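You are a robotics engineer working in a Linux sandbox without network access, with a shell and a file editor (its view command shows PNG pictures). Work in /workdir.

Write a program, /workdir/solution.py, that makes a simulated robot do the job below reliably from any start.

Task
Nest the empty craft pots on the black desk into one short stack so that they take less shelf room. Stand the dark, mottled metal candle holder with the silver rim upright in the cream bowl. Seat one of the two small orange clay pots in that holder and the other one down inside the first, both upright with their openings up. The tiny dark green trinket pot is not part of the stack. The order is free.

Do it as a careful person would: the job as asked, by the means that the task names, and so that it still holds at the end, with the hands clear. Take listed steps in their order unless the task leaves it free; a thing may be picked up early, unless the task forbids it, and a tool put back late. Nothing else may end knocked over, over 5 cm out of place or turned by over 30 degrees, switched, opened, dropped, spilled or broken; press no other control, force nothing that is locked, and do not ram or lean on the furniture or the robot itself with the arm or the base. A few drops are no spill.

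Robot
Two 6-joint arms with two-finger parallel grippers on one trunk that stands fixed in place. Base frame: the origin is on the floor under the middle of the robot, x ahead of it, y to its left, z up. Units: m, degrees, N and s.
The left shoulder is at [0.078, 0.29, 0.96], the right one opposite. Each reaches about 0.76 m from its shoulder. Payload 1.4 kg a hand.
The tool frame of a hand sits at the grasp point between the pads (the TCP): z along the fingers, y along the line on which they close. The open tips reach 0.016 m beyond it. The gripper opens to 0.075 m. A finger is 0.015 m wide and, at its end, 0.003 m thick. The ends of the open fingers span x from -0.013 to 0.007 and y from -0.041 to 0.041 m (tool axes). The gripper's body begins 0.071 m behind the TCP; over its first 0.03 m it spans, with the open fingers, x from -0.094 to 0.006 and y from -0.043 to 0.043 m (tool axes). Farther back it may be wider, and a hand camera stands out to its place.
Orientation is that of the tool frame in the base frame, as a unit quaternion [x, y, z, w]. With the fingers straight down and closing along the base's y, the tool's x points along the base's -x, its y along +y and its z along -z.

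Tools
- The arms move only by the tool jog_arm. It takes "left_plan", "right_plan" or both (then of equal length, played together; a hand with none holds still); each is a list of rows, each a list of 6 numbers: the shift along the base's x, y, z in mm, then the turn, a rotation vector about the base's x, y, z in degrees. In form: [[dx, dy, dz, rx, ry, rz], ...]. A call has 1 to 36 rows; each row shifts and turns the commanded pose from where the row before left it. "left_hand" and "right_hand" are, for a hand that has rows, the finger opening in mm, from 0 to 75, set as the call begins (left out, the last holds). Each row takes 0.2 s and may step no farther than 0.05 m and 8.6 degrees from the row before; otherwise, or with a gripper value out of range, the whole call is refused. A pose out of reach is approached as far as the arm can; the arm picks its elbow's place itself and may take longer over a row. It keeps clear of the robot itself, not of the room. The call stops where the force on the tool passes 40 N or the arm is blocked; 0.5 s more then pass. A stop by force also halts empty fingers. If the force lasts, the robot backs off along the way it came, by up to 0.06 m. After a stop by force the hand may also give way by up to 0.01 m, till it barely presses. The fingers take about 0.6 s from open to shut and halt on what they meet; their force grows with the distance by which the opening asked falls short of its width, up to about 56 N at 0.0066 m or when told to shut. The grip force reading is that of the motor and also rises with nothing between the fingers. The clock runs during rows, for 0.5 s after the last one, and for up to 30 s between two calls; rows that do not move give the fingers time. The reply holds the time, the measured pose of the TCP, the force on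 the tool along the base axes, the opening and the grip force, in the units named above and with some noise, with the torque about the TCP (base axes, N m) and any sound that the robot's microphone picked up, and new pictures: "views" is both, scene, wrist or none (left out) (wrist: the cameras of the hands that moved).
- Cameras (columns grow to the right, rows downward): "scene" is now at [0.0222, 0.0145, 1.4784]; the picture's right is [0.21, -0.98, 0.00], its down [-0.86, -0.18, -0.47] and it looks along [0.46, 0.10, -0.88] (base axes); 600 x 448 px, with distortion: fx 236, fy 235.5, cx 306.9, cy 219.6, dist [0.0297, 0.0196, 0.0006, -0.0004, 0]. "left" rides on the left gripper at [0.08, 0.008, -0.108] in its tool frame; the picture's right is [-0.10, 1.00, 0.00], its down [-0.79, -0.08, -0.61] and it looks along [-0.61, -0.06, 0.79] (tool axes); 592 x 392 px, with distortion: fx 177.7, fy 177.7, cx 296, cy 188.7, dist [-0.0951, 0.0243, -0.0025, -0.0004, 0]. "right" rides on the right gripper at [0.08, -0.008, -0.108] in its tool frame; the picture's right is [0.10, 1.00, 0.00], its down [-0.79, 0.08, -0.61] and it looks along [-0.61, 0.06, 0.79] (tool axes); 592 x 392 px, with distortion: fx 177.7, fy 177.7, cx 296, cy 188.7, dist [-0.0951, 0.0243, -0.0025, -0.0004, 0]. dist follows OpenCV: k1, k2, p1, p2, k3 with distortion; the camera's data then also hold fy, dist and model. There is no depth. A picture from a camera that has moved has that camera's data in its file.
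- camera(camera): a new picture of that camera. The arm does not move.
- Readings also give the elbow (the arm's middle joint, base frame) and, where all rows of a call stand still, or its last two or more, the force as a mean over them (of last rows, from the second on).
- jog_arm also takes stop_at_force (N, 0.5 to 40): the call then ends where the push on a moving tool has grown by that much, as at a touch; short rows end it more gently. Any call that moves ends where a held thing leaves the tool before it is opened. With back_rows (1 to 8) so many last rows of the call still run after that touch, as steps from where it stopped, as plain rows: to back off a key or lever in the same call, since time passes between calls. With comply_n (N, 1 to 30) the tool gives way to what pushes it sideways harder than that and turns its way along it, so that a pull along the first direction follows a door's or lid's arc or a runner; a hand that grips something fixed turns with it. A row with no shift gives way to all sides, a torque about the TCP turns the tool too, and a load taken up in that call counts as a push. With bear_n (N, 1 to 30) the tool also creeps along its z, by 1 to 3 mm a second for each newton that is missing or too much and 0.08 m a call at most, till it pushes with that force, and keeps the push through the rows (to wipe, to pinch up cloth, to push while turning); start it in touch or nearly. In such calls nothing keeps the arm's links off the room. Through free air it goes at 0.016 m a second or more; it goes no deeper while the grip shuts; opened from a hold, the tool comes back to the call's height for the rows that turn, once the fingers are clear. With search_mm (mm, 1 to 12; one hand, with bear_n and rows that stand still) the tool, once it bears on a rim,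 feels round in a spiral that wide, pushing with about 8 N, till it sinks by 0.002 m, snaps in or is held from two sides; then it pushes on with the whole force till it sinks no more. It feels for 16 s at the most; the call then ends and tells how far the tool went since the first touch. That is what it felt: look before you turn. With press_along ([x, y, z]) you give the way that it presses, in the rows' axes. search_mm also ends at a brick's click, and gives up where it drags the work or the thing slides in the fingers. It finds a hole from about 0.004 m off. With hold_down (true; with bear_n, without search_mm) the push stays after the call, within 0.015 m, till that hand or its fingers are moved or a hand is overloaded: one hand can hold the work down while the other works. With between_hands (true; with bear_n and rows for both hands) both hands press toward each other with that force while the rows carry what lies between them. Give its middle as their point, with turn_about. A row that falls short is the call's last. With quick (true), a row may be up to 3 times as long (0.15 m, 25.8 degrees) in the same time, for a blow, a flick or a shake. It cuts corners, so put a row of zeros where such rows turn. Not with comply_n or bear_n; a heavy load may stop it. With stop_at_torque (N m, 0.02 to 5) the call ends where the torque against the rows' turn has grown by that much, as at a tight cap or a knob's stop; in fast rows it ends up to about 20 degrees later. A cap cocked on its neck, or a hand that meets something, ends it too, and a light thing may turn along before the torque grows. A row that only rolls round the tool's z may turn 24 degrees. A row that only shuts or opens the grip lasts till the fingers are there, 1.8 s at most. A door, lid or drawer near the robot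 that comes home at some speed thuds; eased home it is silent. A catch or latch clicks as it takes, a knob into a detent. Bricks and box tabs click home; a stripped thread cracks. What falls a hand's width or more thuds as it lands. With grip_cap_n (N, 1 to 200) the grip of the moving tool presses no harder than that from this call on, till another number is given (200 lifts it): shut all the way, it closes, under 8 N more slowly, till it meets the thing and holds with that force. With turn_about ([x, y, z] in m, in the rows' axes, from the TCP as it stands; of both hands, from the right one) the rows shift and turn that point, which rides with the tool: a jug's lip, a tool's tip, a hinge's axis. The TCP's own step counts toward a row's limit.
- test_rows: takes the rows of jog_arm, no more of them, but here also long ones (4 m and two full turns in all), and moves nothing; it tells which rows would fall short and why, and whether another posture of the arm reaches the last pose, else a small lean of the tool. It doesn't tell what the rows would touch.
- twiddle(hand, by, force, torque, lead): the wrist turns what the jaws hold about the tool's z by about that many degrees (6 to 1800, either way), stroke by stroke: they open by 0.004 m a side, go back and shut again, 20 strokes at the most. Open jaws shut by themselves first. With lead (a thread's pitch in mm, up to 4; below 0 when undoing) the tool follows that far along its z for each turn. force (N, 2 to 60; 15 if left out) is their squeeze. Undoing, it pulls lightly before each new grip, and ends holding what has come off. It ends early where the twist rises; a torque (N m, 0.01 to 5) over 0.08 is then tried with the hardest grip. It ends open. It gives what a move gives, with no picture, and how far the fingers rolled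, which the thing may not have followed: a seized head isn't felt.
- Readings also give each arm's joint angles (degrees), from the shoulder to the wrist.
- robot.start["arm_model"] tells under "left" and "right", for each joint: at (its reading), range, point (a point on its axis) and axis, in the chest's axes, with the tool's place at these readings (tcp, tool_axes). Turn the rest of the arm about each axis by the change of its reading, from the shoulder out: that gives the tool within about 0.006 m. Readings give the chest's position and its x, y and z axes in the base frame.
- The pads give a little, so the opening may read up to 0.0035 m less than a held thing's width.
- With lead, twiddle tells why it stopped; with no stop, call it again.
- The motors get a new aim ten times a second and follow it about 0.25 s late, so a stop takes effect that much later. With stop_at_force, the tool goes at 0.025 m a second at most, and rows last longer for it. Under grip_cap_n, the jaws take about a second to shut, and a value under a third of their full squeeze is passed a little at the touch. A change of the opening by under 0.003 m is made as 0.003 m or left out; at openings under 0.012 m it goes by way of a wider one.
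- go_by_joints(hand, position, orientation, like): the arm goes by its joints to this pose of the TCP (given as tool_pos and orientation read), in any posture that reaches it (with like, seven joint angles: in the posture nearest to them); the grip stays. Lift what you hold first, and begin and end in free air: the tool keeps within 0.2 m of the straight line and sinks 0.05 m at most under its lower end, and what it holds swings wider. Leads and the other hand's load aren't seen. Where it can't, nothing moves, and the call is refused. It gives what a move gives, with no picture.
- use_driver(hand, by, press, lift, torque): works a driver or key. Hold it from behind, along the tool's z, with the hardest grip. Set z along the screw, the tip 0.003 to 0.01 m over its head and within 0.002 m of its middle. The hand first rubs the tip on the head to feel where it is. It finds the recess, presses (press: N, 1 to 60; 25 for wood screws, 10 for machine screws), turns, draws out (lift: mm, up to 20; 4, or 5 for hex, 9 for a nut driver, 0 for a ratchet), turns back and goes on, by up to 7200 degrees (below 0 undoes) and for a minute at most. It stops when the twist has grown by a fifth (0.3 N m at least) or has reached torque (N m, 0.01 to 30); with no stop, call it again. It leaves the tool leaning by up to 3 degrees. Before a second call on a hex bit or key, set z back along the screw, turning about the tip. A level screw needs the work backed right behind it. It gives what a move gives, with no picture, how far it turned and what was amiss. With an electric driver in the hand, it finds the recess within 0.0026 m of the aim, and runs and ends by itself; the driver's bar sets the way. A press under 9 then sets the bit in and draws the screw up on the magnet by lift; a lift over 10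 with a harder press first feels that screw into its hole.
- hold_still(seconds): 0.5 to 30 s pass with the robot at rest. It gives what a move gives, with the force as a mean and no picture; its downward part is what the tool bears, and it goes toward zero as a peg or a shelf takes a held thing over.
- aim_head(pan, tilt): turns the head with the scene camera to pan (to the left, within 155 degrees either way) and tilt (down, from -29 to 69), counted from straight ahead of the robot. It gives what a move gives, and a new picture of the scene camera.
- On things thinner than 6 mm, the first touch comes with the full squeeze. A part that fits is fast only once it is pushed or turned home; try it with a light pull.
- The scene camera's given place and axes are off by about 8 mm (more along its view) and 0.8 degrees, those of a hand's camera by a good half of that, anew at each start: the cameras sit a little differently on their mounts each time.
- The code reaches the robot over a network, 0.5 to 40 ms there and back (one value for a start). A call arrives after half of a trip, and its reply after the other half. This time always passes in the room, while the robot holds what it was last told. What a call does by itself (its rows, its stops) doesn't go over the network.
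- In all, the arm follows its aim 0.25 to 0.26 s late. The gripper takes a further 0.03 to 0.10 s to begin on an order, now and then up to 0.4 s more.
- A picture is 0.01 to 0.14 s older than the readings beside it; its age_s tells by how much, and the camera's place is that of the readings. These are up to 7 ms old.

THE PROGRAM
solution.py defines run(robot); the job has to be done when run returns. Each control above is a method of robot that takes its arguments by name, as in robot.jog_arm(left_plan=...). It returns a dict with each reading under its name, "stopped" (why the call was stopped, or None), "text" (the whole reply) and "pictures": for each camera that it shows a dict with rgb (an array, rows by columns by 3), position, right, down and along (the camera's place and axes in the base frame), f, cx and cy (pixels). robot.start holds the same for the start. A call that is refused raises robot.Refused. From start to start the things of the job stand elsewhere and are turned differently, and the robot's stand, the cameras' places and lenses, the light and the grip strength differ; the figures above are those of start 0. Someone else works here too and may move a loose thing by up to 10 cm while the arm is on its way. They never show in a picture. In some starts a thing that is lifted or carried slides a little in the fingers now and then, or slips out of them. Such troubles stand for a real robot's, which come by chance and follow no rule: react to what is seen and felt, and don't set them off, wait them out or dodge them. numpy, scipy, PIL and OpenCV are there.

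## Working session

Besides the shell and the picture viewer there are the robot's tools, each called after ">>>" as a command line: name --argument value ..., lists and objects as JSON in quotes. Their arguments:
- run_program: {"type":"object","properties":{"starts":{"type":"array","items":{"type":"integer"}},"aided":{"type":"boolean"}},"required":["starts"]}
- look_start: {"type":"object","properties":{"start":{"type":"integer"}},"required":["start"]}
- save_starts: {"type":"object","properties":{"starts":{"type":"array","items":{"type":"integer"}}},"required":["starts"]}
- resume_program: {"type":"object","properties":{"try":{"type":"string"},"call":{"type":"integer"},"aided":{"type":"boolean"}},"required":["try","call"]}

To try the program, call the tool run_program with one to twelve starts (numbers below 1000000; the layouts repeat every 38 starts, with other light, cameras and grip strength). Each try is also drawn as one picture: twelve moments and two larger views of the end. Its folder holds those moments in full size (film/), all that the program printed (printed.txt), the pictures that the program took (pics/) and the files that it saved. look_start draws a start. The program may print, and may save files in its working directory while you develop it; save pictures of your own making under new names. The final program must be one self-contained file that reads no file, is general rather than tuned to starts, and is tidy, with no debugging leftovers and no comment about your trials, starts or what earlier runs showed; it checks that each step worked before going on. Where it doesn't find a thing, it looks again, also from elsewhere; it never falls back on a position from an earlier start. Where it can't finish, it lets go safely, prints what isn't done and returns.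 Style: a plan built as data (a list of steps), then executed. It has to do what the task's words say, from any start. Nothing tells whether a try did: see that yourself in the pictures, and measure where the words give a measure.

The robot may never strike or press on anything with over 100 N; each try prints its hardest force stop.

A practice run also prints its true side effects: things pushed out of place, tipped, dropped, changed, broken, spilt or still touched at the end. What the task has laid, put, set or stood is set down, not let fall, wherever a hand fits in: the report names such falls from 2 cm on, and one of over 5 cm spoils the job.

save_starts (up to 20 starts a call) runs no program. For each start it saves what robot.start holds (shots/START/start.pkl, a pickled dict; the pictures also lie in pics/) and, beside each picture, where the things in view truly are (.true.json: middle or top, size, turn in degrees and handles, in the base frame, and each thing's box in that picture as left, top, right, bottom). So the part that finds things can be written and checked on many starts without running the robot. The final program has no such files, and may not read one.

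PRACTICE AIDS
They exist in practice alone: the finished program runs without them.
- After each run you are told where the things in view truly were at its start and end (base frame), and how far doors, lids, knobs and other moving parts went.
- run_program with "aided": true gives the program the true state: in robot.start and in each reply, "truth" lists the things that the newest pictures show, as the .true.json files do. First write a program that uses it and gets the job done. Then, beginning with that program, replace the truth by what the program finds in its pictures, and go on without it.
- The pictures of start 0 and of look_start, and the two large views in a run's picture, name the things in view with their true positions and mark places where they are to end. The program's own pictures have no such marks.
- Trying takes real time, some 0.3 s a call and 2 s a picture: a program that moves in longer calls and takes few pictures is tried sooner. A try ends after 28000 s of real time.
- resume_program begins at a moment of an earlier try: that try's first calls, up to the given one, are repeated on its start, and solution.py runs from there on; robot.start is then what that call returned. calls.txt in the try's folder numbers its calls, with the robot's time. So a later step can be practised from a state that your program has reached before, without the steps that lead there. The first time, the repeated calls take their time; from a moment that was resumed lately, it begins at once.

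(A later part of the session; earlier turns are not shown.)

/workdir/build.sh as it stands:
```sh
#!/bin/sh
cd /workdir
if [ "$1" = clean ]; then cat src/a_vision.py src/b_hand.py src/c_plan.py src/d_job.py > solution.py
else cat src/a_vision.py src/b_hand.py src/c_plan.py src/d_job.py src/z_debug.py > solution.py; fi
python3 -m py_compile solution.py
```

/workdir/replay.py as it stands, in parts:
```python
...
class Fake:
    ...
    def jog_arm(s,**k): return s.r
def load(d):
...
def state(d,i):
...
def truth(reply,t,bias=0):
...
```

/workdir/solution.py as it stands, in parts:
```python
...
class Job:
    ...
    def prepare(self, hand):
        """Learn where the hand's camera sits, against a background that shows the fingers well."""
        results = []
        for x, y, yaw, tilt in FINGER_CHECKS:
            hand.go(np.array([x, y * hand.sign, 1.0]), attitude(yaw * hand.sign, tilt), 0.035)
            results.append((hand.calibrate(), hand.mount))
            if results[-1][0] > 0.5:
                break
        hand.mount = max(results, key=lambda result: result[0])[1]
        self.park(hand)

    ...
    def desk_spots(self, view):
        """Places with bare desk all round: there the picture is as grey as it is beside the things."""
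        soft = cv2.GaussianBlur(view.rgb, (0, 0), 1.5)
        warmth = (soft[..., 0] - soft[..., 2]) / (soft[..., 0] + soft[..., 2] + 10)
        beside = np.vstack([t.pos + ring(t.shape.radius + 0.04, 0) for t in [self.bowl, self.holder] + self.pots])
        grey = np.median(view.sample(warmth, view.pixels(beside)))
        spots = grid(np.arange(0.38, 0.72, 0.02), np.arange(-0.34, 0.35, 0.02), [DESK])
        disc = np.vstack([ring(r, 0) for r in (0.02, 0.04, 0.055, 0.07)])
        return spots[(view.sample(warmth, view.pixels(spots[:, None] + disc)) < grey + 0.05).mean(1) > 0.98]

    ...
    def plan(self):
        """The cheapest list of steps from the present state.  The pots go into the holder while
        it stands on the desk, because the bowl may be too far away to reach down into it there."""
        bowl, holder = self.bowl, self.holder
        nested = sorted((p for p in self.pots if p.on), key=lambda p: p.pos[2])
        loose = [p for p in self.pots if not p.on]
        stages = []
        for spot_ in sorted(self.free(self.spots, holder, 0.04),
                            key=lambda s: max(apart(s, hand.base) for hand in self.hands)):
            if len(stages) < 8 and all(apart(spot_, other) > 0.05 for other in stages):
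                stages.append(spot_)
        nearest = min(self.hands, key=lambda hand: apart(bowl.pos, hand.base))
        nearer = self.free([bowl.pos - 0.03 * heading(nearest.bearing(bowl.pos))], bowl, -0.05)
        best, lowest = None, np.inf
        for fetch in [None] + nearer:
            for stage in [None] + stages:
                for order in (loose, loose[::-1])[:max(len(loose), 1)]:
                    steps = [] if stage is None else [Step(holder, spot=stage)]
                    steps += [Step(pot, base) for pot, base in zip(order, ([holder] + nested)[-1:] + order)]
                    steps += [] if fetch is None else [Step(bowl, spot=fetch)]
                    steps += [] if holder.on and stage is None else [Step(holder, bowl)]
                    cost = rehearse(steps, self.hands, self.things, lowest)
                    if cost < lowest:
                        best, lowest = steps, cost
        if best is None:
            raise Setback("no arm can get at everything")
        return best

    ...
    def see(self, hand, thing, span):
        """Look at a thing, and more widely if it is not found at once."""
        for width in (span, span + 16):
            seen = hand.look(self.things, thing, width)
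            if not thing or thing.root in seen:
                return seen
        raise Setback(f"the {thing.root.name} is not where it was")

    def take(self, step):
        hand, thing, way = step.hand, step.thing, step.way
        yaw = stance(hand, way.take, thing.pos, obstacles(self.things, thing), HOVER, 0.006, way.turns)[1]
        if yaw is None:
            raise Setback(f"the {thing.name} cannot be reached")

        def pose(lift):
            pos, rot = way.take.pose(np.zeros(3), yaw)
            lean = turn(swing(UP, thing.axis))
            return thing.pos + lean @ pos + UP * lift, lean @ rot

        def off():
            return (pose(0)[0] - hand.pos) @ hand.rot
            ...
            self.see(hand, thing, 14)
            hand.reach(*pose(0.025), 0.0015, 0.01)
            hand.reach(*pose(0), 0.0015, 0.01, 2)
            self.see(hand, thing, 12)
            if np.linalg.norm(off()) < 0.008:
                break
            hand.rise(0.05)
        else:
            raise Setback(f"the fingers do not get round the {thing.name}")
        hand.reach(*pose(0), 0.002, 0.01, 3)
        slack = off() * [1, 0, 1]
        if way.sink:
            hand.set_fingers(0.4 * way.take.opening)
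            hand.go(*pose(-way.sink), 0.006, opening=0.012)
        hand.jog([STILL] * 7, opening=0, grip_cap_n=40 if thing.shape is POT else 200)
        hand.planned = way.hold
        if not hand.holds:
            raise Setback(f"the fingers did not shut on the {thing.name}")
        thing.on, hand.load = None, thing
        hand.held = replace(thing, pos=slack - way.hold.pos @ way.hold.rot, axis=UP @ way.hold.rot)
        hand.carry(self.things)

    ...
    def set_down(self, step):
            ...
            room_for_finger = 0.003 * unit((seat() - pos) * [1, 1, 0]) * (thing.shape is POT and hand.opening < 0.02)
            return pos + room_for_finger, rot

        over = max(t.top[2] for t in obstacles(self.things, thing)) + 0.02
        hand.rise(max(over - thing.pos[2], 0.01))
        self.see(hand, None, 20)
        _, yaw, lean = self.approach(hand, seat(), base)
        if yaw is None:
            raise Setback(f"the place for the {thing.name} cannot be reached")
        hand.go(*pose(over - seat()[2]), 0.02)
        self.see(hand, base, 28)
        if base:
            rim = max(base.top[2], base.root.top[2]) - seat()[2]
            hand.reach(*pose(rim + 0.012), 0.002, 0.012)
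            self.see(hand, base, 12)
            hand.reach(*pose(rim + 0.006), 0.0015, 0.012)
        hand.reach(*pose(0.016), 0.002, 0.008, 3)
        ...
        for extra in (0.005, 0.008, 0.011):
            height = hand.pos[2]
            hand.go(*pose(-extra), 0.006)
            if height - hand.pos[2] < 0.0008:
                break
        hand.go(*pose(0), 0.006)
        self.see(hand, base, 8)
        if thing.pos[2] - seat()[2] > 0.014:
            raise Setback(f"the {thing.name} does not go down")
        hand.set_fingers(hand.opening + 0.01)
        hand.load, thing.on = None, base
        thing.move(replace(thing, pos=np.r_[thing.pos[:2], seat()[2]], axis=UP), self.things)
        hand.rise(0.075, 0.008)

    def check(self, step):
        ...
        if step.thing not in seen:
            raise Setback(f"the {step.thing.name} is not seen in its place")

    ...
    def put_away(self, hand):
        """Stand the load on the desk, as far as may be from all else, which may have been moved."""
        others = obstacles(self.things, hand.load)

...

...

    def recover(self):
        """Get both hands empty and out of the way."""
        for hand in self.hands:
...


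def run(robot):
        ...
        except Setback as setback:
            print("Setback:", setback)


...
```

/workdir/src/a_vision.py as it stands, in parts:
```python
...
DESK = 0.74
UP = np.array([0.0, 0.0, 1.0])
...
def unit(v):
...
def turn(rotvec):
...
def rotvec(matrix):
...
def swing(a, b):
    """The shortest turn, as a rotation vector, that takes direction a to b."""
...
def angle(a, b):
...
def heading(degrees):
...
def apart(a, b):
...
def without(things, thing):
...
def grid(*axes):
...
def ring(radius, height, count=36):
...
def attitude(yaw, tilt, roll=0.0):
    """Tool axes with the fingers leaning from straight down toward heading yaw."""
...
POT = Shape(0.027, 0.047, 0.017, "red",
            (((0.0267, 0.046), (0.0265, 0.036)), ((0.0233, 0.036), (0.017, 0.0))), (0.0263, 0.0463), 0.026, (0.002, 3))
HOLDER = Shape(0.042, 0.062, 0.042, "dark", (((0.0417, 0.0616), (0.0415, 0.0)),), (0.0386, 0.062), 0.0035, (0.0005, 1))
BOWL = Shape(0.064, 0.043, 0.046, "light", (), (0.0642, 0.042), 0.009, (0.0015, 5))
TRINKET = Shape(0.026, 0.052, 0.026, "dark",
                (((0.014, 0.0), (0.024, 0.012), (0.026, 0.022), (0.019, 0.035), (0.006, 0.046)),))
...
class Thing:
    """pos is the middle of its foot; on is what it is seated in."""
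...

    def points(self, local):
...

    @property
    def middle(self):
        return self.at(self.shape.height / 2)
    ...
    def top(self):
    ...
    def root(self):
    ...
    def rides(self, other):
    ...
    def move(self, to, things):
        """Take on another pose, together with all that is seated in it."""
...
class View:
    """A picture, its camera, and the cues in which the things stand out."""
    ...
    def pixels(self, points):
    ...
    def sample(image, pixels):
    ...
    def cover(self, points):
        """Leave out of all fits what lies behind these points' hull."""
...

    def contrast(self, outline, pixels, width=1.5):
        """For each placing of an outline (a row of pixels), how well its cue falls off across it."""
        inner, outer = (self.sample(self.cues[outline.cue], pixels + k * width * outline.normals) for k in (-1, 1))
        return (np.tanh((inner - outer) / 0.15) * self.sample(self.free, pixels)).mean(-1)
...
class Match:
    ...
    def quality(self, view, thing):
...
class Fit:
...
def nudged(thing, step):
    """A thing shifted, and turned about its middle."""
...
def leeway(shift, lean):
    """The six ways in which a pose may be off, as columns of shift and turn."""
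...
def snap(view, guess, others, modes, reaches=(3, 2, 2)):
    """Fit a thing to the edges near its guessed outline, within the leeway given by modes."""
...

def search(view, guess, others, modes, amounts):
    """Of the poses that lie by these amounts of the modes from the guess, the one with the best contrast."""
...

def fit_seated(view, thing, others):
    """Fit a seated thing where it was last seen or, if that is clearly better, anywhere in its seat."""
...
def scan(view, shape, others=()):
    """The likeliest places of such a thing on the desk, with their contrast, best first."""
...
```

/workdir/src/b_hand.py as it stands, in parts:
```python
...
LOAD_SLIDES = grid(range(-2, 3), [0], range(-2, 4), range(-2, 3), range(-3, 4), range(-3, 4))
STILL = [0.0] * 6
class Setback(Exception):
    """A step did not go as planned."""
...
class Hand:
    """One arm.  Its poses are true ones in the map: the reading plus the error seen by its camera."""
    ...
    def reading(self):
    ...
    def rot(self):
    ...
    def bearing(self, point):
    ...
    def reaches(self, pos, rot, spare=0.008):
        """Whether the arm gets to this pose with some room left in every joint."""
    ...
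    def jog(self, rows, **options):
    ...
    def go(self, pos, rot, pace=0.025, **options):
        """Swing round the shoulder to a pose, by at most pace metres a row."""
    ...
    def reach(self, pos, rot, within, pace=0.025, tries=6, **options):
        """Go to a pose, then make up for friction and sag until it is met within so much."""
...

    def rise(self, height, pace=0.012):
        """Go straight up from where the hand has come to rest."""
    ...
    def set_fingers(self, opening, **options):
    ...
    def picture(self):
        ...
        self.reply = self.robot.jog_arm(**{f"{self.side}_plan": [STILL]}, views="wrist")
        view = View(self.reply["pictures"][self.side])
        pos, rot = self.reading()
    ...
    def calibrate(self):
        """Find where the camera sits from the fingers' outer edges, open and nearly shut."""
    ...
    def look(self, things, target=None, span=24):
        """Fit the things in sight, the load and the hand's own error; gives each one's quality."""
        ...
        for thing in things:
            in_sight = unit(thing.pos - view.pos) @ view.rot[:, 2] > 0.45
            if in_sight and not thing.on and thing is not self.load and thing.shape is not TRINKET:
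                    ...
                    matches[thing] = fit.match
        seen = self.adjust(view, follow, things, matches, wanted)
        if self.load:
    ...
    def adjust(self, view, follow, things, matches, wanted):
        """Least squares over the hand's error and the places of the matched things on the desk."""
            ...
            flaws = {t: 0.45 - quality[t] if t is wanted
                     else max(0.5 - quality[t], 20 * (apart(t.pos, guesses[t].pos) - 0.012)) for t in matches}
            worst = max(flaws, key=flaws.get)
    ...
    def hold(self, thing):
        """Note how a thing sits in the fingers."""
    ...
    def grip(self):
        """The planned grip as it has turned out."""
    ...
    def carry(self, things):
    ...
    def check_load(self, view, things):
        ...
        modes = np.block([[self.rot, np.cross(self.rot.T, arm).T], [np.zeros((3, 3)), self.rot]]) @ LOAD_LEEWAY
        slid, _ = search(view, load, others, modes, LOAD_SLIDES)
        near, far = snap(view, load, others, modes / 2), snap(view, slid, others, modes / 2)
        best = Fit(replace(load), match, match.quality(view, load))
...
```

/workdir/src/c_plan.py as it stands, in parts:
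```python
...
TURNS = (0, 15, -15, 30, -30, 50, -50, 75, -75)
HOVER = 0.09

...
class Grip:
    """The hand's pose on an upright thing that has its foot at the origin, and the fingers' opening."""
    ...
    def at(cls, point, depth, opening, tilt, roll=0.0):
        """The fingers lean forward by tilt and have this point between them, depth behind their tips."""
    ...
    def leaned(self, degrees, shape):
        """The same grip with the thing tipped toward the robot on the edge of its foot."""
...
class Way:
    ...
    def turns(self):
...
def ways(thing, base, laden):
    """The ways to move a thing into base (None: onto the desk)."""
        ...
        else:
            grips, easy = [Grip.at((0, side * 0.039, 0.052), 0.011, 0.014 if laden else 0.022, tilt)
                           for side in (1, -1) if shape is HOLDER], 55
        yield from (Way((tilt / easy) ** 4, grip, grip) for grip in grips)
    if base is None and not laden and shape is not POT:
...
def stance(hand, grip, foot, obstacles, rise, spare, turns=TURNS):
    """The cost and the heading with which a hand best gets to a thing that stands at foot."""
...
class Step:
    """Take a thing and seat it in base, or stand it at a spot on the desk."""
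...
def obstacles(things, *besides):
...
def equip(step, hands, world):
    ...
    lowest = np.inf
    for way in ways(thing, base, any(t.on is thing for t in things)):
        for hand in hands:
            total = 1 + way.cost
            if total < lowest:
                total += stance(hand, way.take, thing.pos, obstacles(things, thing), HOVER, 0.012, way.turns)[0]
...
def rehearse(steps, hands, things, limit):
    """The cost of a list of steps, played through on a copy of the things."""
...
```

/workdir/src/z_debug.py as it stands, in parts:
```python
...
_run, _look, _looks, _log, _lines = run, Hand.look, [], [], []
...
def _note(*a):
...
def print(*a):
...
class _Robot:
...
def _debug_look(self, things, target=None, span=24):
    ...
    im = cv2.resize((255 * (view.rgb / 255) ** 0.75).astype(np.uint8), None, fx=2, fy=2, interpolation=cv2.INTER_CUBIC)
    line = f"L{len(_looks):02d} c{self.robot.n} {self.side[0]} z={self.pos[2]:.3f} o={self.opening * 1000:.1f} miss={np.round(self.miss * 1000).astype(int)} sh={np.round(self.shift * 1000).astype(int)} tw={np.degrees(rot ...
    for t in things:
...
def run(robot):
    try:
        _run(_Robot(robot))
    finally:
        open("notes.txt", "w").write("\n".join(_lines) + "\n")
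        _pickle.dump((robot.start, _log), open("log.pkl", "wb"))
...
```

View /workdir/v/a.png

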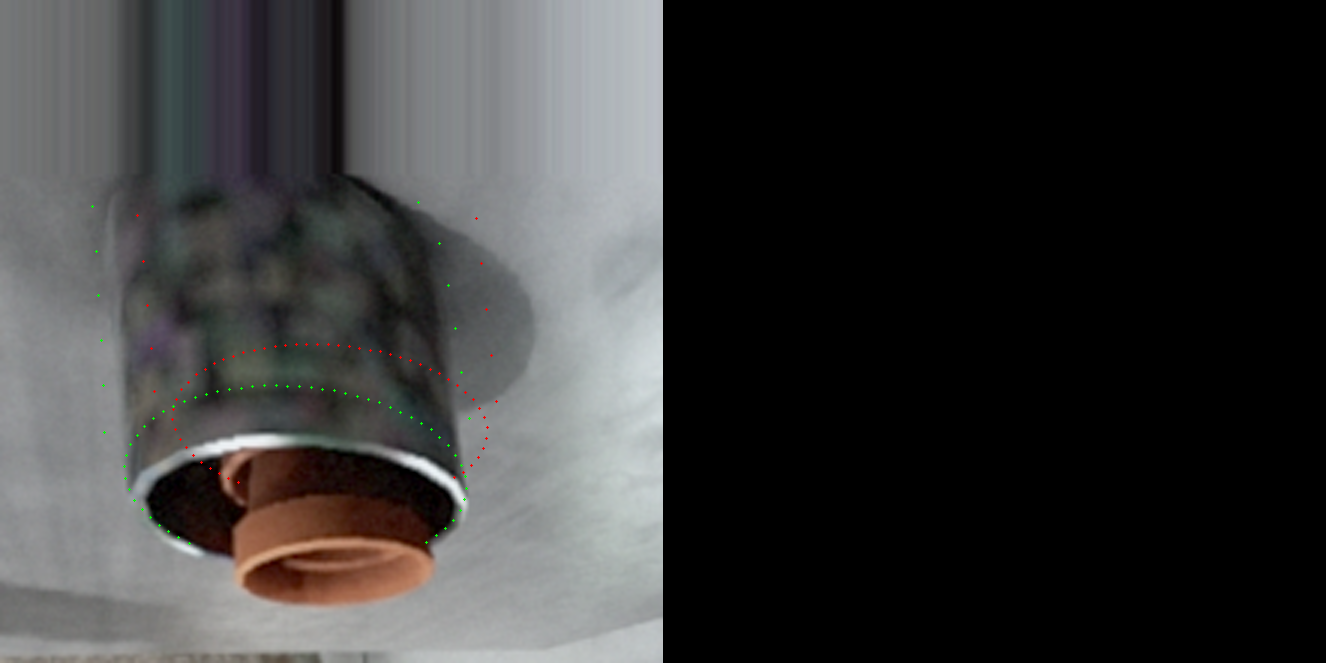

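```bash
cd /workdir && python3 - <<'EOF'
p='src/a_vision.py'; s=open(p).read()
a=s.index('def search('); b=s.index('def fit_seated(')
s=s[:a]+'''def contrasts(view, guess, others, steps):
    """The contrast of a thing's outline after each of these shifts and turns."""
    outline = view.outline(guess, others, 28)
    if len(outline.points) < 6:
        return np.zeros(len(steps))
    arms = guess.points(outline.points) - guess.middle
    placings = arms @ turn(-steps[:, 3:]) + guess.middle + steps[:, None, :3]
    return view.contrast(outline, view.pixels(placings), 1.4)


def sweep(view, guess, others, reach):
    """The best place for a thing on its level, within reach of the guess, and the contrast there."""
    steps = grid(*[np.linspace(-reach, reach, 21)] * 2, *[[0]] * 4)
    scores = contrasts(view, guess, others, steps)
    return nudged(guess, steps[scores.argmax()]), scores.max()


def spot(view, guess, others, span):
    """Look for a thing within span pixels of its guessed place, nearer or farther too."""
    sight = guess.middle - view.pos
    across = unit(np.cross(sight, view.rot[:, 1]))
    axes = np.array([across, unit(np.cross(sight, across))]) * np.linalg.norm(sight) / view.lens[0, 0]
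    tries = grid(*[np.arange(-span, span + 1, 1.8)] * 2, np.linspace(-1, 1, 5) * min(0.18, 0.04 + span / 200))
    steps = np.c_[tries @ np.vstack([axes, sight]), np.zeros_like(tries)]
    scores = contrasts(view, guess, others, steps) - 0.08 * (tries[:, :2] ** 2).sum(1) / span ** 2
    best = Fit(guess)
    for _ in range(3):
        index = scores.argmax()
        around = [nudged(o, steps[index]) if o.rides(guess) else o for o in others]
        fit = snap(view, nudged(guess, steps[index]), around, leeway(0.02, 4), (5, 3, 2, 2))
        best = max(best, fit, key=lambda f: f.quality)
        if best.quality > 0.75:
            break
        scores[np.linalg.norm(tries - tries[index], axis=1) < 5] = -1
    return best


'''+s[b:]
s=s.replace("    def contrast(self, outline, pixels, width=1.5):","    def contrast(self, outline, pixels):").replace("pixels + k * width * outline.normals) for k in (-1, 1))","pixels + k * outline.normals) for k in (-1.4, 1.4))").replace("view.pixels(placings), 1.4)","view.pixels(placings))")
open(p,'w').write(s)

p='src/b_hand.py'; s=open(p).read()
s=s.replace('''        slid, _ = search(view, load, others, modes, LOAD_SLIDES)
''','''        slides = LOAD_SLIDES @ modes.T
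        slid = nudged(load, slides[contrasts(view, load, others, slides).argmax()])
''')
a=s.index('    @property\n    def miss('); b=s.index('    def rise(')
s=s[:a]+'''    def reach(self, pos, rot, within, pace=0.025, tries=6):
        """Go to a pose, then make up for friction and sag until it is met within so much."""
        self.go(pos, rot, pace)
        for _ in range(tries):
            miss = np.linalg.norm(pos - self.pos)
            if miss < within:
                break
            self.goal = pos - self.shift, rot @ self.twist.T
            row = np.array(self.row(self.reading(), self.goal))
            self.jog([(row * min(0.9, 0.012 / miss, 3 / max(np.linalg.norm(row[3:]), 0.1))).tolist(), STILL])

'''+s[b:]
open(p,'w').write(s)
p='src/z_debug.py'; s=open(p).read()
s=s.replace("self.miss * 1000","(self.goal[0] - self.reading()[0]) * 1000")
open(p,'w').write(s)
EOF
python3 t13.py 30:0-8,21-28,54-58 33:0-5,23-44 6:0-2,15-17
```

```text
== 30
L00 0.3s r z=0.883 | pot q0.98 e[19 -4  0] 0/0d n3
L01 0.1s r z=0.833 | pot q0.98 e[23 -1  0] 0/0d n2
L02 0.1s r z=0.790 | pot q0.89 e[23 -1  0] 0/0d n2
L03 0.2s r z=0.869 | pot* q1.00 e[23 -1  0] 5/5d n3
L04 0.4s r z=0.876 | holder q0.83 e[22 -3  0] 0/0d | pot* q0.84 e[22 -2  2] 3/1d n4
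L05 0.3s r z=0.862 | holder q0.85 e[22 -2  0] 0/0d | pot* q0.84 e[21 -1  2] 1/3d n4
L06 0.2s r z=0.805 | holder q0.91 e[23  0  0] 0/0d | pot* q1.00 e[21 -1  2] 2/2d n3
L07 0.2s r z=0.791 | holder q0.88 e[23  1  0] 0/0d | pot* q1.00 e[19  1  3] 2/3d n3
L08 0.1s r z=0.862 | holder q0.89 e[23 -3  0] 0/0d | pot q0.94 e[23 -2  1] 2/0d n4
L21 0.4s r z=0.893 | holder q0.87 e[20 -5  0] 0/0d | pot q0.68 e[21 -4  1] 2/0d n4
L22 0.2s r z=0.841 | holder q0.83 e[20 -6  0] 0/0d | pot q0.81 e[21 -7  0] 2/0d n4
L23 0.2s r z=0.800 | holder q0.71 e[21 -7  0] 0/0d | pot q0.97 e[20 -7  0] 1/0d n4
L24 0.2s r z=0.860 | holder* q0.83 e[22 -8  0] 9/8d n3
L25 0.2s r z=0.866 | holder* q0.87 e[19 -6  1] 5/5d n1
L26 0.2s r z=0.817 | holder* q0.68 e[24 -1 -1] 4/4d n1
L27 0.2s r z=0.801 | holder* q0.68 e[23 -3 -2] 1/3d n1
L28 0.2s r z=0.875 | holder q0.83 e[21 -7  0] 0/0d | pot q0.65 e[22 -6  0] 2/0d n3
L54 0.2s r z=0.862 | bowl q1.00 e[22 -6 -1] 0/0d | holder* q0.78 e[24 -7 -2] 1/1d n2
L55 0.2s r z=0.854 | bowl q1.00 e[22 -6 -1] 0/0d | holder* q0.80 e[24 -5 -1] 0/1d n2
L56 0.2s r z=0.823 | bowl q1.00 e[21 -5 -1] 0/0d | holder* q0.75 e[24 -4 -1] 0/1d n2
L57 0.2s r z=0.805 | bowl q0.99 e[21 -4 -1] 0/0d | holder* q0.76 e[24 -4 -2] 1/1d n2
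L58 0.1s r z=0.882 | bowl q1.00 e[20 -4 -1] 0/0d | holder q0.97 e[21 -6  0] 2/1d | pot q0.00 e[20 -5  0] 2/1d | pot q0.79 e[20 -4  0] 2/2d n3
== 33
L00 0.5s r z=0.875 | pot q0.94 e[  6 -15   0] 0/0d n3
L01 0.2s r z=0.834 | pot q0.89 e[-3  1  0] 0/0d n2
L02 0.1s r z=0.785 | pot q0.86 e[-9  4  0] 0/0d n1
L03 0.2s r z=0.833 | pot q0.85 e[-6  4  0] 0/0d n1
L04 0.1s r z=0.791 | pot q0.95 e[-10   4   0] 0/0d n1
L05 0.2s r z=0.875 | pot* q1.00 e[-9  1  1] 12/12d n3
L23 0.1s l z=0.853 | bowl* q0.96 e[-3 -3  5] 20/21d n1
L24 0.1s l z=0.901 | bowl* q0.70 e[ 10 -12   3] 6/9d n1
L25 0.1s l z=0.793 | bowl* q0.58 e[  3 -11  -3] 3/7d n1
L26 0.1s l z=0.779 | bowl* q0.77 e[ 2 -9  0] 4/4d n1
L27 0.1s l z=0.810 | bowl q0.85 e[-5 -4 -1] 0/0d n1
L28 0.2s l z=0.868 | holder q0.87 e[ -3 -11   0] 0/0d | pot q0.00 e[-4 -9  0] 0/0d | pot q0.94 e[-5 -9  0] 4/2d n2
L29 0.3s l z=0.867 | holder q0.87 e[ -3 -11   0] 0/0d | pot q0.00 e[-4 -9  0] 0/0d | pot q0.91 e[-5 -9  0] 4/2d n2
L30 0.1s l z=0.887 | holder q0.77 e[ -4 -11   0] 0/0d | pot q0.00 e[-5 -9  0] 0/0d | pot q0.81 e[-5 -8  1] 4/2d n2
L31 0.1s l z=0.831 | holder q0.93 e[-2 -9  0] 0/0d | pot q0.00 e[-3 -9  0] 0/0d | pot q0.79 e[-3 -9  1] 2/2d n2
L32 0.1s l z=0.817 | holder q0.80 e[ -5 -10   0] 0/0d | pot q0.00 e[ -5 -14   0] 0/0d | pot q0.96 e[ -5 -13   1] 2/1d n2
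L33 0.1s l z=0.837 | holder q0.96 e[ -4 -10   0] 0/0d | pot q0.00 e[ -5 -12   0] 0/0d | pot q0.83 e[ -5 -12   1] 1/1d n2
L34 0.1s l z=0.798 | holder q0.94 e[ -5 -10   0] 0/0d | pot q0.00 e[ -3 -11   0] 0/1d | pot q0.00 e[ -3 -10   1] 1/2d n1
L35 0.1s l z=0.798 | holder q0.91 e[ -5 -10   0] 0/0d | pot q0.00 e[ -3 -11   0] 0/1d | pot q0.00 e[ -3 -10   1] 1/2d n1
L36 0.2s l z=0.898 | holder q0.95 e[-4 -9  0] 0/0d | pot q0.00 e[ -2 -11   0] 0/0d | pot q0.88 e[ -2 -10   0] 1/1d n2
L37 0.1s l z=0.837 | holder q0.95 e[-4 -9  0] 0/0d | pot q0.00 e[ -3 -13   0] 0/0d | pot q0.85 e[ -3 -12   0] 1/1d n2
L38 0.1s l z=0.798 | holder q0.90 e[-4 -9  0] 0/0d | pot q0.00 e[ -2 -15   0] 0/0d | pot q0.00 e[ -2 -13   0] 1/1d n1
L39 0.1s l z=0.852 | holder* q0.82 e[ -3 -11   1] 1/2d n1
L40 0.1s l z=0.878 | bowl q0.93 e[ 2 -4 -1] 0/0d | holder* q0.91 e[ 2 -5  1] 3/2d n2
L41 0.1s l z=0.853 | bowl q0.92 e[ 1 -4 -1] 0/0d | holder* q0.87 e[ 2 -5  2] 3/2d n2
L42 0.1s l z=0.822 | bowl q0.96 e[-1 -8 -1] 0/0d | holder* q0.45 e[-15 -26   4] 3/2d n2
L43 0.1s l z=0.809 | bowl q0.92 e[-2 -6 -1] 0/0d | holder* q0.51 e[-16 -24   4] 3/3d n2
L44 0.1s l z=0.876 | bowl q0.85 e[ 3 -7 -1] 0/0d | holder q0.57 e[ -2 -15   0] 1/8d | pot q0.00 e[  2 -13   0] 1/8d | pot q0.59 e[  5 -11   1] 6/8d n3
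== 6
L00 0.3s r z=0.871 | pot q0.98 e[ 6 10  0] 0/0d n2
L01 0.1s r z=0.833 | pot q0.92 e[ 4 12  0] 0/0d n2
L02 0.1s r z=0.791 | pot q0.92 e[ 4 12  0] 0/0d n2
L15 0.2s r z=0.825 | holder q0.87 e[15 -2  0] 0/0d | pot* q0.83 e[13 -2  0] 1/2d | pot q0.57 e[14  0  0] 1/0d n3
L16 0.1s r z=0.808 | holder q0.86 e[13 -1  0] 0/0d | pot* q1.00 e[ 1 -4  2] 1/2d | pot q0.00 e[11  0 -1] 0/1d n2
L17 0.1s r z=0.808 | holder q0.85 e[13 -1  0] 0/0d | pot* q1.00 e[ 1 -4  2] 1/2d | pot q0.00 e[12  0 -1] 0/1d n2
```

```bash
cd /workdir && cat > t15.py <<'EOF'
from replay import *
from mont import mont
d,_,i=sys.argv[1].partition(':');i=int(i)
d=sorted(glob.glob(f'runs/{d}'))[-1] if '_' in d else sorted(glob.glob(f'runs/*_start{d}'))[-1]
h,things,target,span,reply=state(d,i)
_spot=spot
pts=[]
def spot(view,guess,others,span):
    f=_spot(view,guess,others,span);print(guess.name,round(f.quality,2),round(f.share,2),(f.thing.pos-guess.pos)*1000, view.pixels(guess.middle), view.pixels(f.thing.middle)-view.pixels(guess.middle))
    pts.append((view.pixels(guess.points(view.outline(guess,others).points)),(255,0,0)))
    if f.match: pts.append((view.pixels(f.thing.points(f.match.outline.points)),(0,255,0)))
    return f
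Hand.look.__globals__['spot']=spot
seen=h.look(things,target,span);print({t.name:round(q,2) for t,q in seen.items()},h.shift*1000,np.degrees(rotvec(h.twist)))
v=h.last_view
for t in things:
    o=v.outline(t,without(things,t))
    if len(o.points): pts.append((v.pixels(t.points(o.points)),(0,255,255)))
    x=truth(reply,t)
    if x: print(t.name,(t.middle-x['centre'])*1000,x['tilt'],round(angle(t.axis,UP)))
im=cv2.resize((255*(v.rgb/255)**0.75).astype(np.uint8),None,fx=2.5,fy=2.5,interpolation=cv2.INTER_CUBIC)
for P,c in pts:
    for q in P: cv2.circle(im,tuple(int(round(x)) for x in (q+0.5)*2.5-0.5),1,c,-1)
cv2.imwrite('v/a.png',im[:750,:,::-1])
EOF
python3 t15.py 33:0
```

```text
bowl 1.0 0.43 [ 73.7  37.  -15.4] [219.2 214.9] [3.9 9.9]
holder 0.53 0.81 [-24.8  40.3  17.6] [92.3 54.9] [39.5 13.1]
pot 0.92 1.0 [ 3.6 25.   4.8] [278.3 108.1] [12.4 15.6]
pot 0.95 0.8 [ 2.7 19.4 16. ] [354.4 193.8] [ 5.8 11.1]
{'holder': 0.52, 'pot': 0.94} [ 14.3 -29.2  -6.8] [-2.4  3.5 -2.3]
bowl [ -5.  -12.   -0.5] 0 0
holder [-3.3  0.6  0. ] 0 0
pot [  6.3 -14.5   0.5] 0 0
pot [ 0.7 -5.6  0.5] 0 0
```

View /workdir/v/a.png

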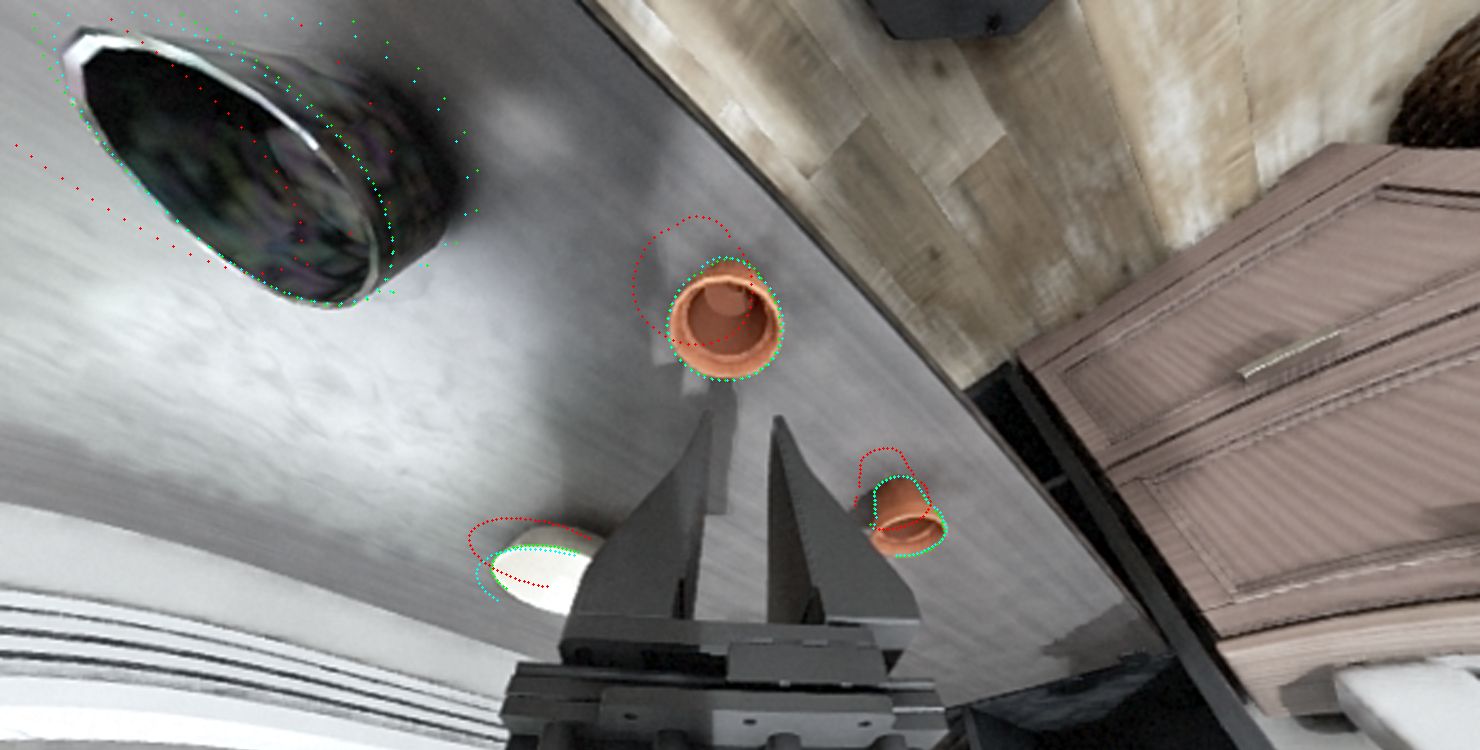

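```bash
cd /workdir && python3 - <<'EOF'
p='src/b_hand.py'; s=open(p).read()
old=s[s.index("            in_sight = unit("):s.index("        seen = self.adjust(")]
s=s.replace(old,'''            central = unit(thing.middle - view.pos) @ view.rot[:, 2] > 0.62
            bystander = central and not thing.on and thing.shape is not TRINKET
            if (thing is wanted or bystander) and thing is not self.load:
                fit = spot(view, thing, without(things, thing), span)
                if (fit.quality > 0.5 and fit.share > 0.2) if thing is wanted else (fit.quality > 0.72 and fit.share > 0.6):
                    matches[thing] = fit.match
''')
s=s.replace("else max(0.5 - quality[t], 20 *","else max(0.65 - quality[t], 20 *")
open(p,'w').write(s)

p='src/c_plan.py'; s=open(p).read()
s=s.replace("HOVER = 0.09","HOVER = 0.1")
s=s.replace('''            grips, easy = [Grip.at((0, side * 0.039, 0.052), 0.011, 0.014 if laden else 0.022, tilt)
                           for side in (1, -1) if shape is HOLDER], 55
''','''            shallower = 0.004 * np.sin(np.radians(tilt))
            grips, easy = [Grip.at((shallower, side * 0.039, 0.052 + shallower), 0.011, 0.014 if laden else 0.022, tilt)
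                           for side in (1, -1) if shape is HOLDER], 55
''')
s=s.replace('''    for way in ways(thing, base, any(t.on is thing for t in things)):
        for hand in hands:
            total = 1 + way.cost
''','''    riders = [t for t in things if t.rides(thing)]
    for way in ways(thing, base, bool(riders)):
        for hand in hands:
            total = 1 + way.cost
            if riders:
                outward = way.take.pose(np.zeros(3), hand.bearing(thing.pos))[0] * [1, 1, 0]
                total += 0.2 + 20 * unit(outward) @ (riders[-1].top - thing.top)
''')
open(p,'w').write(s)
EOF
cat > src/d_job.py <<'EOF'


# ---------------------------------------------------------------------- job

HEAD_POSES = ((0, 52), (20, 45), (-20, 45), (0, 64))
FINGER_CHECKS = ((0.36, 0.27, -30, 42), (0.36, 0.27, -35, 8), (0.36, 0.33, 5, 55), (0.3, 0.42, 25, 20))
ROUNDS = 10


class Job:
    def __init__(self, robot):
        self.robot = robot
        self.hands = [Hand(robot, side) for side in ("left", "right")]
        self.bowl, self.holder = Thing("bowl", BOWL, None), Thing("holder", HOLDER, None)
        self.pots = [Thing("pot", POT, None), Thing("pot", POT, None)]
        self.things, self.spots = [], None

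    # -- mapping

    def park(self, hand):
        if hand.pos[2] < 0.87:
            hand.rise(0.885 - hand.pos[2])
        pos = np.array([0.27, 0.47 * hand.sign, 1.02])
        if np.linalg.norm(pos - hand.pos) > 0.04:
            hand.go(pos, attitude(25 * hand.sign, 25), 0.035)

    def prepare(self, hand):
        """Learn where the hand's camera sits, against a background that shows the fingers well."""
        results = []
        for x, y, yaw, tilt in FINGER_CHECKS:
            hand.go(np.array([x, y * hand.sign, 1.0]), attitude(yaw * hand.sign, tilt), 0.035)
            results.append((hand.calibrate(), hand.mount))
            if results[-1][0] > 0.5:
                break
        hand.mount = max(results, key=lambda result: result[0])[1]
        self.park(hand)

    def survey(self):
        """Find all that stands on the desk, with the arms out of the way, and what is in the holder."""
        nested = None
        for pan, tilt in HEAD_POSES:
            view = View(self.robot.aim_head(pan=pan, tilt=tilt)["pictures"]["scene"])
            loose = self.locate(view)
            if loose is None:
                continue
            if len(loose) < 2 and nested is None:
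                nested = self.inspect(2 - len(loose))
            if len(loose) + (nested or 0) >= 2:
                if self.spots is None:
                    self.spots = self.desk_spots(view)
                return
        raise Setback("not all things of the stack are to be seen")

    def locate(self, view):
        """Update the map from the head's picture; gives the pots on the desk, or None without bowl or holder."""
        for thing in (self.bowl, self.holder):
            def likelihood(found):
                moved = 1 if thing.pos is None else apart(found[0].pos, thing.pos)
                return found[1] + 0.15 * (moved < 0.14) + 0.15 * (moved < 0.03)

            best = max(scan(view, thing.shape)[:6], key=likelihood)
            if likelihood(best) < 0.72:
                return None
            thing.pos, thing.axis = best[0].pos, UP
        self.holder.on = self.bowl if apart(self.holder.pos, self.bowl.pos) < 0.05 else None
        if self.holder.on:
            self.holder.pos = self.bowl.seat
        view.cover(self.holder.points(np.vstack([ring(HOLDER.radius, h) for h in (0, 0.08)])))
        loose = [t for t, score in scan(view, POT, [self.holder])[:2] if score > 0.62]
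        self.nest(2 - len(loose))
        for pot, found in zip(self.pots[::-1], loose):
            pot.pos, pot.axis = found.pos, UP
        stack = [self.bowl, self.holder] + self.pots
        self.things = stack + [replace(t, name="trinket") for t, score in scan(view, TRINKET, stack)[:3] if score > 0.8]
        return loose

    def nest(self, count):
        """Take it that so many pots sit in the holder."""
        for index, (pot, base) in enumerate(zip(self.pots, [self.holder] + self.pots)):
            pot.on = base if index < count else None
            if pot.on:
                pot.pos, pot.axis = base.seat, base.axis

    def inspect(self, count):
        """Look into the holder from near by; gives count if so many pots sit well in it, else 0."""
        holder = self.holder
        hand = min(self.hands, key=lambda h: apart(holder.pos, h.base))
        yaw = hand.bearing(holder.pos)
        poses = [(holder.top + UP * 0.08 - back * heading(yaw), attitude(yaw, tilt))
                 for back, tilt in grid((0.02, 0.05, 0.08, 0.12), (15, 25, 35, 45))]
        hand.go(*next((pose for pose in poses if hand.reaches(*pose)), poses[-1]), 0.035, opening=0.02)
        self.see(hand, holder, 36)
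        seen = self.see(hand, holder, 10)
        self.park(hand)
        return count if self.pots[count - 1] in seen else 0

    def desk_spots(self, view):
        """Places with bare desk all round: there the picture is as grey as it is beside the things."""
        soft = cv2.GaussianBlur(view.rgb, (0, 0), 1.5)
        warmth = (soft[..., 0] - soft[..., 2]) / (soft[..., 0] + soft[..., 2] + 10)
        beside = np.vstack([t.pos + ring(t.shape.radius + 0.04, 0) for t in [self.bowl, self.holder] + self.pots])
        grey = np.median(view.sample(warmth, view.pixels(beside)))
        spots = grid(np.arange(0.38, 0.72, 0.02), np.arange(-0.34, 0.35, 0.02), [DESK])
        disc = np.vstack([ring(r, 0) for r in (0.02, 0.04, 0.055, 0.07)])
        return spots[(view.sample(warmth, view.pixels(spots[:, None] + disc)) < grey + 0.05).mean(1) > 0.98]

    def free(self, spots, thing, room):
        others = obstacles(self.things, thing)
        return [s for s in spots if all(apart(s, o.pos) > thing.shape.radius + o.shape.radius + room for o in others)]

    # -- planning

    def plan(self):
        """The cheapest list of steps from the present state.  The pots go into the holder while
        it stands on the desk, because the bowl may be too far away to reach down into it there."""
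        bowl, holder = self.bowl, self.holder
        nested = sorted((p for p in self.pots if p.on), key=lambda p: p.pos[2])
        loose = [p for p in self.pots if not p.on]
        stages = []
        for spot_ in sorted(self.free(self.spots, holder, 0.04),
                            key=lambda s: max(apart(s, hand.base) for hand in self.hands)):
            if len(stages) < 8 and all(apart(spot_, other) > 0.05 for other in stages):
                stages.append(spot_)
        nearest = min(self.hands, key=lambda hand: apart(bowl.pos, hand.base))
        nearer = self.free([bowl.pos - 0.03 * heading(nearest.bearing(bowl.pos))], bowl, -0.05)
        best, lowest = None, np.inf
        for fetch in [None] + nearer:
            for stage in [None] + stages:
                for order in (loose, loose[::-1])[:max(len(loose), 1)]:
                    steps = [] if stage is None else [Step(holder, spot=stage)]
                    steps += [Step(pot, base) for pot, base in zip(order, ([holder] + nested)[-1:] + order)]
                    steps += [] if fetch is None else [Step(bowl, spot=fetch)]
                    steps += [] if holder.on and stage is None else [Step(holder, bowl)]
                    cost = rehearse(steps, self.hands, self.things, lowest)
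                    if cost < lowest:
                        best, lowest = steps, cost
        if best is None:
            raise Setback("no arm can get at everything")
        return best

    # -- doing

    def see(self, hand, thing, span):
        """Look at a thing, and more widely if it is not found at once."""
        for width in (span, span + 16):
            seen = hand.look(self.things, thing, width)
            if hand.load and not hand.holds:
                raise Setback(f"the {hand.load.name} has slipped out of the fingers")
            if not thing or thing.root in seen:
                return seen
        raise Setback(f"the {thing.root.name} is not where it was")

    def take(self, step):
        hand, thing, way = step.hand, step.thing, step.way
        yaw = stance(hand, way.take, thing.pos, obstacles(self.things, thing), HOVER, 0.006, way.turns)[1]
        if yaw is None:
            raise Setback(f"the {thing.name} cannot be reached")
        round_pots = 0.005 * np.sign(way.take.pos[1]) * any(t.on is thing for t in self.things)

        def pose(lift, aside=0.0, back=0.0):
            pos, rot = way.take.pose(np.zeros(3), yaw)
            pos = pos + aside * heading(yaw + 90) - back * rot[:, 2] * [1, 1, 0]
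            lean = turn(swing(UP, thing.axis))
            return thing.pos + lean @ pos + UP * lift, lean @ rot

        def off():
            return (pose(0)[0] - hand.pos) @ hand.rot

        hand.go(*pose(HOVER, back=0.05), 0.035, opening=way.take.opening)
        self.see(hand, thing, 36)
        for _ in range(3):
            hand.reach(*pose(0.05, round_pots), 0.002, 0.015)
            self.see(hand, thing, 14)
            if round_pots:
                hand.reach(*pose(0.028, round_pots), 0.002, 0.01, 2)
            hand.reach(*pose(0.025), 0.0015, 0.01)
            hand.reach(*pose(0), 0.0015, 0.01, 2)
            self.see(hand, thing, 12)
            if np.linalg.norm(off()) < 0.008:
                break
            hand.rise(0.05)
        else:
            raise Setback(f"the fingers do not get round the {thing.name}")
        hand.reach(*pose(0), 0.002, 0.01, 2)
        slack = off() * [1, 0, 1]
        if way.sink:
            hand.set_fingers(0.4 * way.take.opening)
            hand.go(*pose(-way.sink), 0.006, opening=0.012)
        hand.jog([STILL] * 7, opening=0, grip_cap_n=40 if thing.shape is POT else 200)
        hand.planned = way.hold
        if not hand.holds:
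            raise Setback(f"the fingers did not shut on the {thing.name}")
        thing.on, hand.load = None, thing
        hand.held = replace(thing, pos=slack - way.hold.pos @ way.hold.rot, axis=UP @ way.hold.rot)
        hand.carry(self.things)

    def approach(self, hand, goal, base):
        """The cost, the heading and the least lean with which the load can be stood at goal."""
        shape, around = hand.load.shape, obstacles(self.things, hand.load, base)
        for lean in (0, 3, 6, 9, 12):
            cost, yaw = stance(hand, hand.grip.leaned(lean, shape), goal, around, 0.06, 0.006,
                               TURNS[:1] if shape is BOWL else TURNS)
            if yaw is not None:
                return cost + lean, yaw, lean
        return np.inf, None, None

    def set_down(self, step):
        hand, thing, base = step.hand, step.thing, step.base

        def seat():
            return base.seat if base else step.spot

        def pose(lift):
            pos, rot = hand.grip.leaned(lean, thing.shape).pose(seat() + UP * lift, yaw)
            room_for_finger = 0.002 * unit((seat() - pos) * [1, 1, 0]) * (thing.shape is POT and hand.opening < 0.02)
            return pos + room_for_finger, rot

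        over = max(t.top[2] for t in obstacles(self.things, thing)) + 0.02
        hand.rise(max(over - thing.pos[2], 0.01))
        self.see(hand, None, 20)
        _, yaw, lean = self.approach(hand, seat(), base)
        if yaw is None:
            raise Setback(f"the place for the {thing.name} cannot be reached")
        hand.go(*pose(over - seat()[2]), 0.02)
        self.see(hand, base, 28)
        if base and base.root.top[2] - seat()[2] > 0.04:
            hand.reach(*pose(base.root.top[2] - seat()[2] + 0.008), 0.003, 0.012)
        for _ in range(3):
            hand.reach(*pose(0.034), 0.002, 0.012)
            self.see(hand, base, 12)
            hand.reach(*pose(0.027), 0.0012 if base else 0.003, 0.01)
            hand.go(*pose(-0.002), 0.006)
            for extra in np.arange(0.005, 0.012 if base else 0.021, 0.003):
                height = hand.pos[2]
                hand.go(*pose(-extra), 0.006)
                if height - hand.pos[2] < 0.0008:
                    break
            hand.go(*pose(0), 0.006)
            self.see(hand, base, 8)
            if thing.pos[2] - seat()[2] < 0.012:
                break
            hand.rise(0.015)
        else:
            raise Setback(f"the {thing.name} does not go down")
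        hand.set_fingers(hand.opening + 0.01)
        hand.load, thing.on = None, base
        thing.move(replace(thing, pos=np.r_[thing.pos[:2], seat()[2]], axis=UP), self.things)
        hand.rise(0.075, 0.008)

    def check(self, step):
        seen = self.see(step.hand, step.thing, 14)
        if step.thing not in seen:
            raise Setback(f"the {step.thing.name} is not seen in its place")

    def execute(self, steps):
        for step, following in zip(steps, steps[1:] + [None]):
            rehearse([step], [step.hand], self.things, np.inf)
            self.take(step)
            self.set_down(step)
            self.check(step)
            if not following or following.hand is not step.hand:
                self.park(step.hand)

    def put_away(self, hand):
        """Stand the load on the desk, as far as may be from all else, which may have been moved."""
        others = obstacles(self.things, hand.load)

        def cost(spot_):
            room = min(apart(spot_, o.pos) - o.shape.radius - hand.load.shape.radius for o in others)
            return self.approach(hand, spot_, None)[0] + apart(spot_, hand.load.pos) + 30 * max(0.12 - room, 0)

        self.set_down(Step(hand.load, spot=min(self.free(self.spots, hand.load, 0.02), key=cost), hand=hand))

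    def recover(self):
        """Get both hands empty and out of the way."""
        for hand in self.hands:
            if hand.load and hand.holds:
                self.put_away(hand)
            hand.load = None
            if hand.opening < 0.011:
                hand.set_fingers(0.014)
            self.park(hand)


def run(robot):
    job = Job(robot)
    for hand in job.hands:
        job.prepare(hand)
    for _ in range(4):
        try:
            job.recover()
            job.survey()
            job.execute(job.plan())
            print("Done")
            return
        except Setback as setback:
            print("Setback:", setback)
EOF
python3 - <<'EOF'
p='/workdir/src/z_debug.py'; s=open(p).read()
s=s.replace('''    try:
        _run(_Robot(robot))
''','''    try:
        r = _Robot(robot)
        _run(r)
        x = r.aim_head(pan=0, tilt=52)
        print("end tilts", [(t["name"][-6:], t["tilt"]) for t in x.get("truth", []) if "trinket" not in t["name"]])
        x = r.jog_arm(left_plan=[STILL] * 7, right_plan=[STILL] * 7, left_hand=0, right_hand=0)
        _note("empty", x["left_opening"], x["right_opening"])
''')
open(p,'w').write(s)
EOF
./build.sh
```

```text
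(no output)
```

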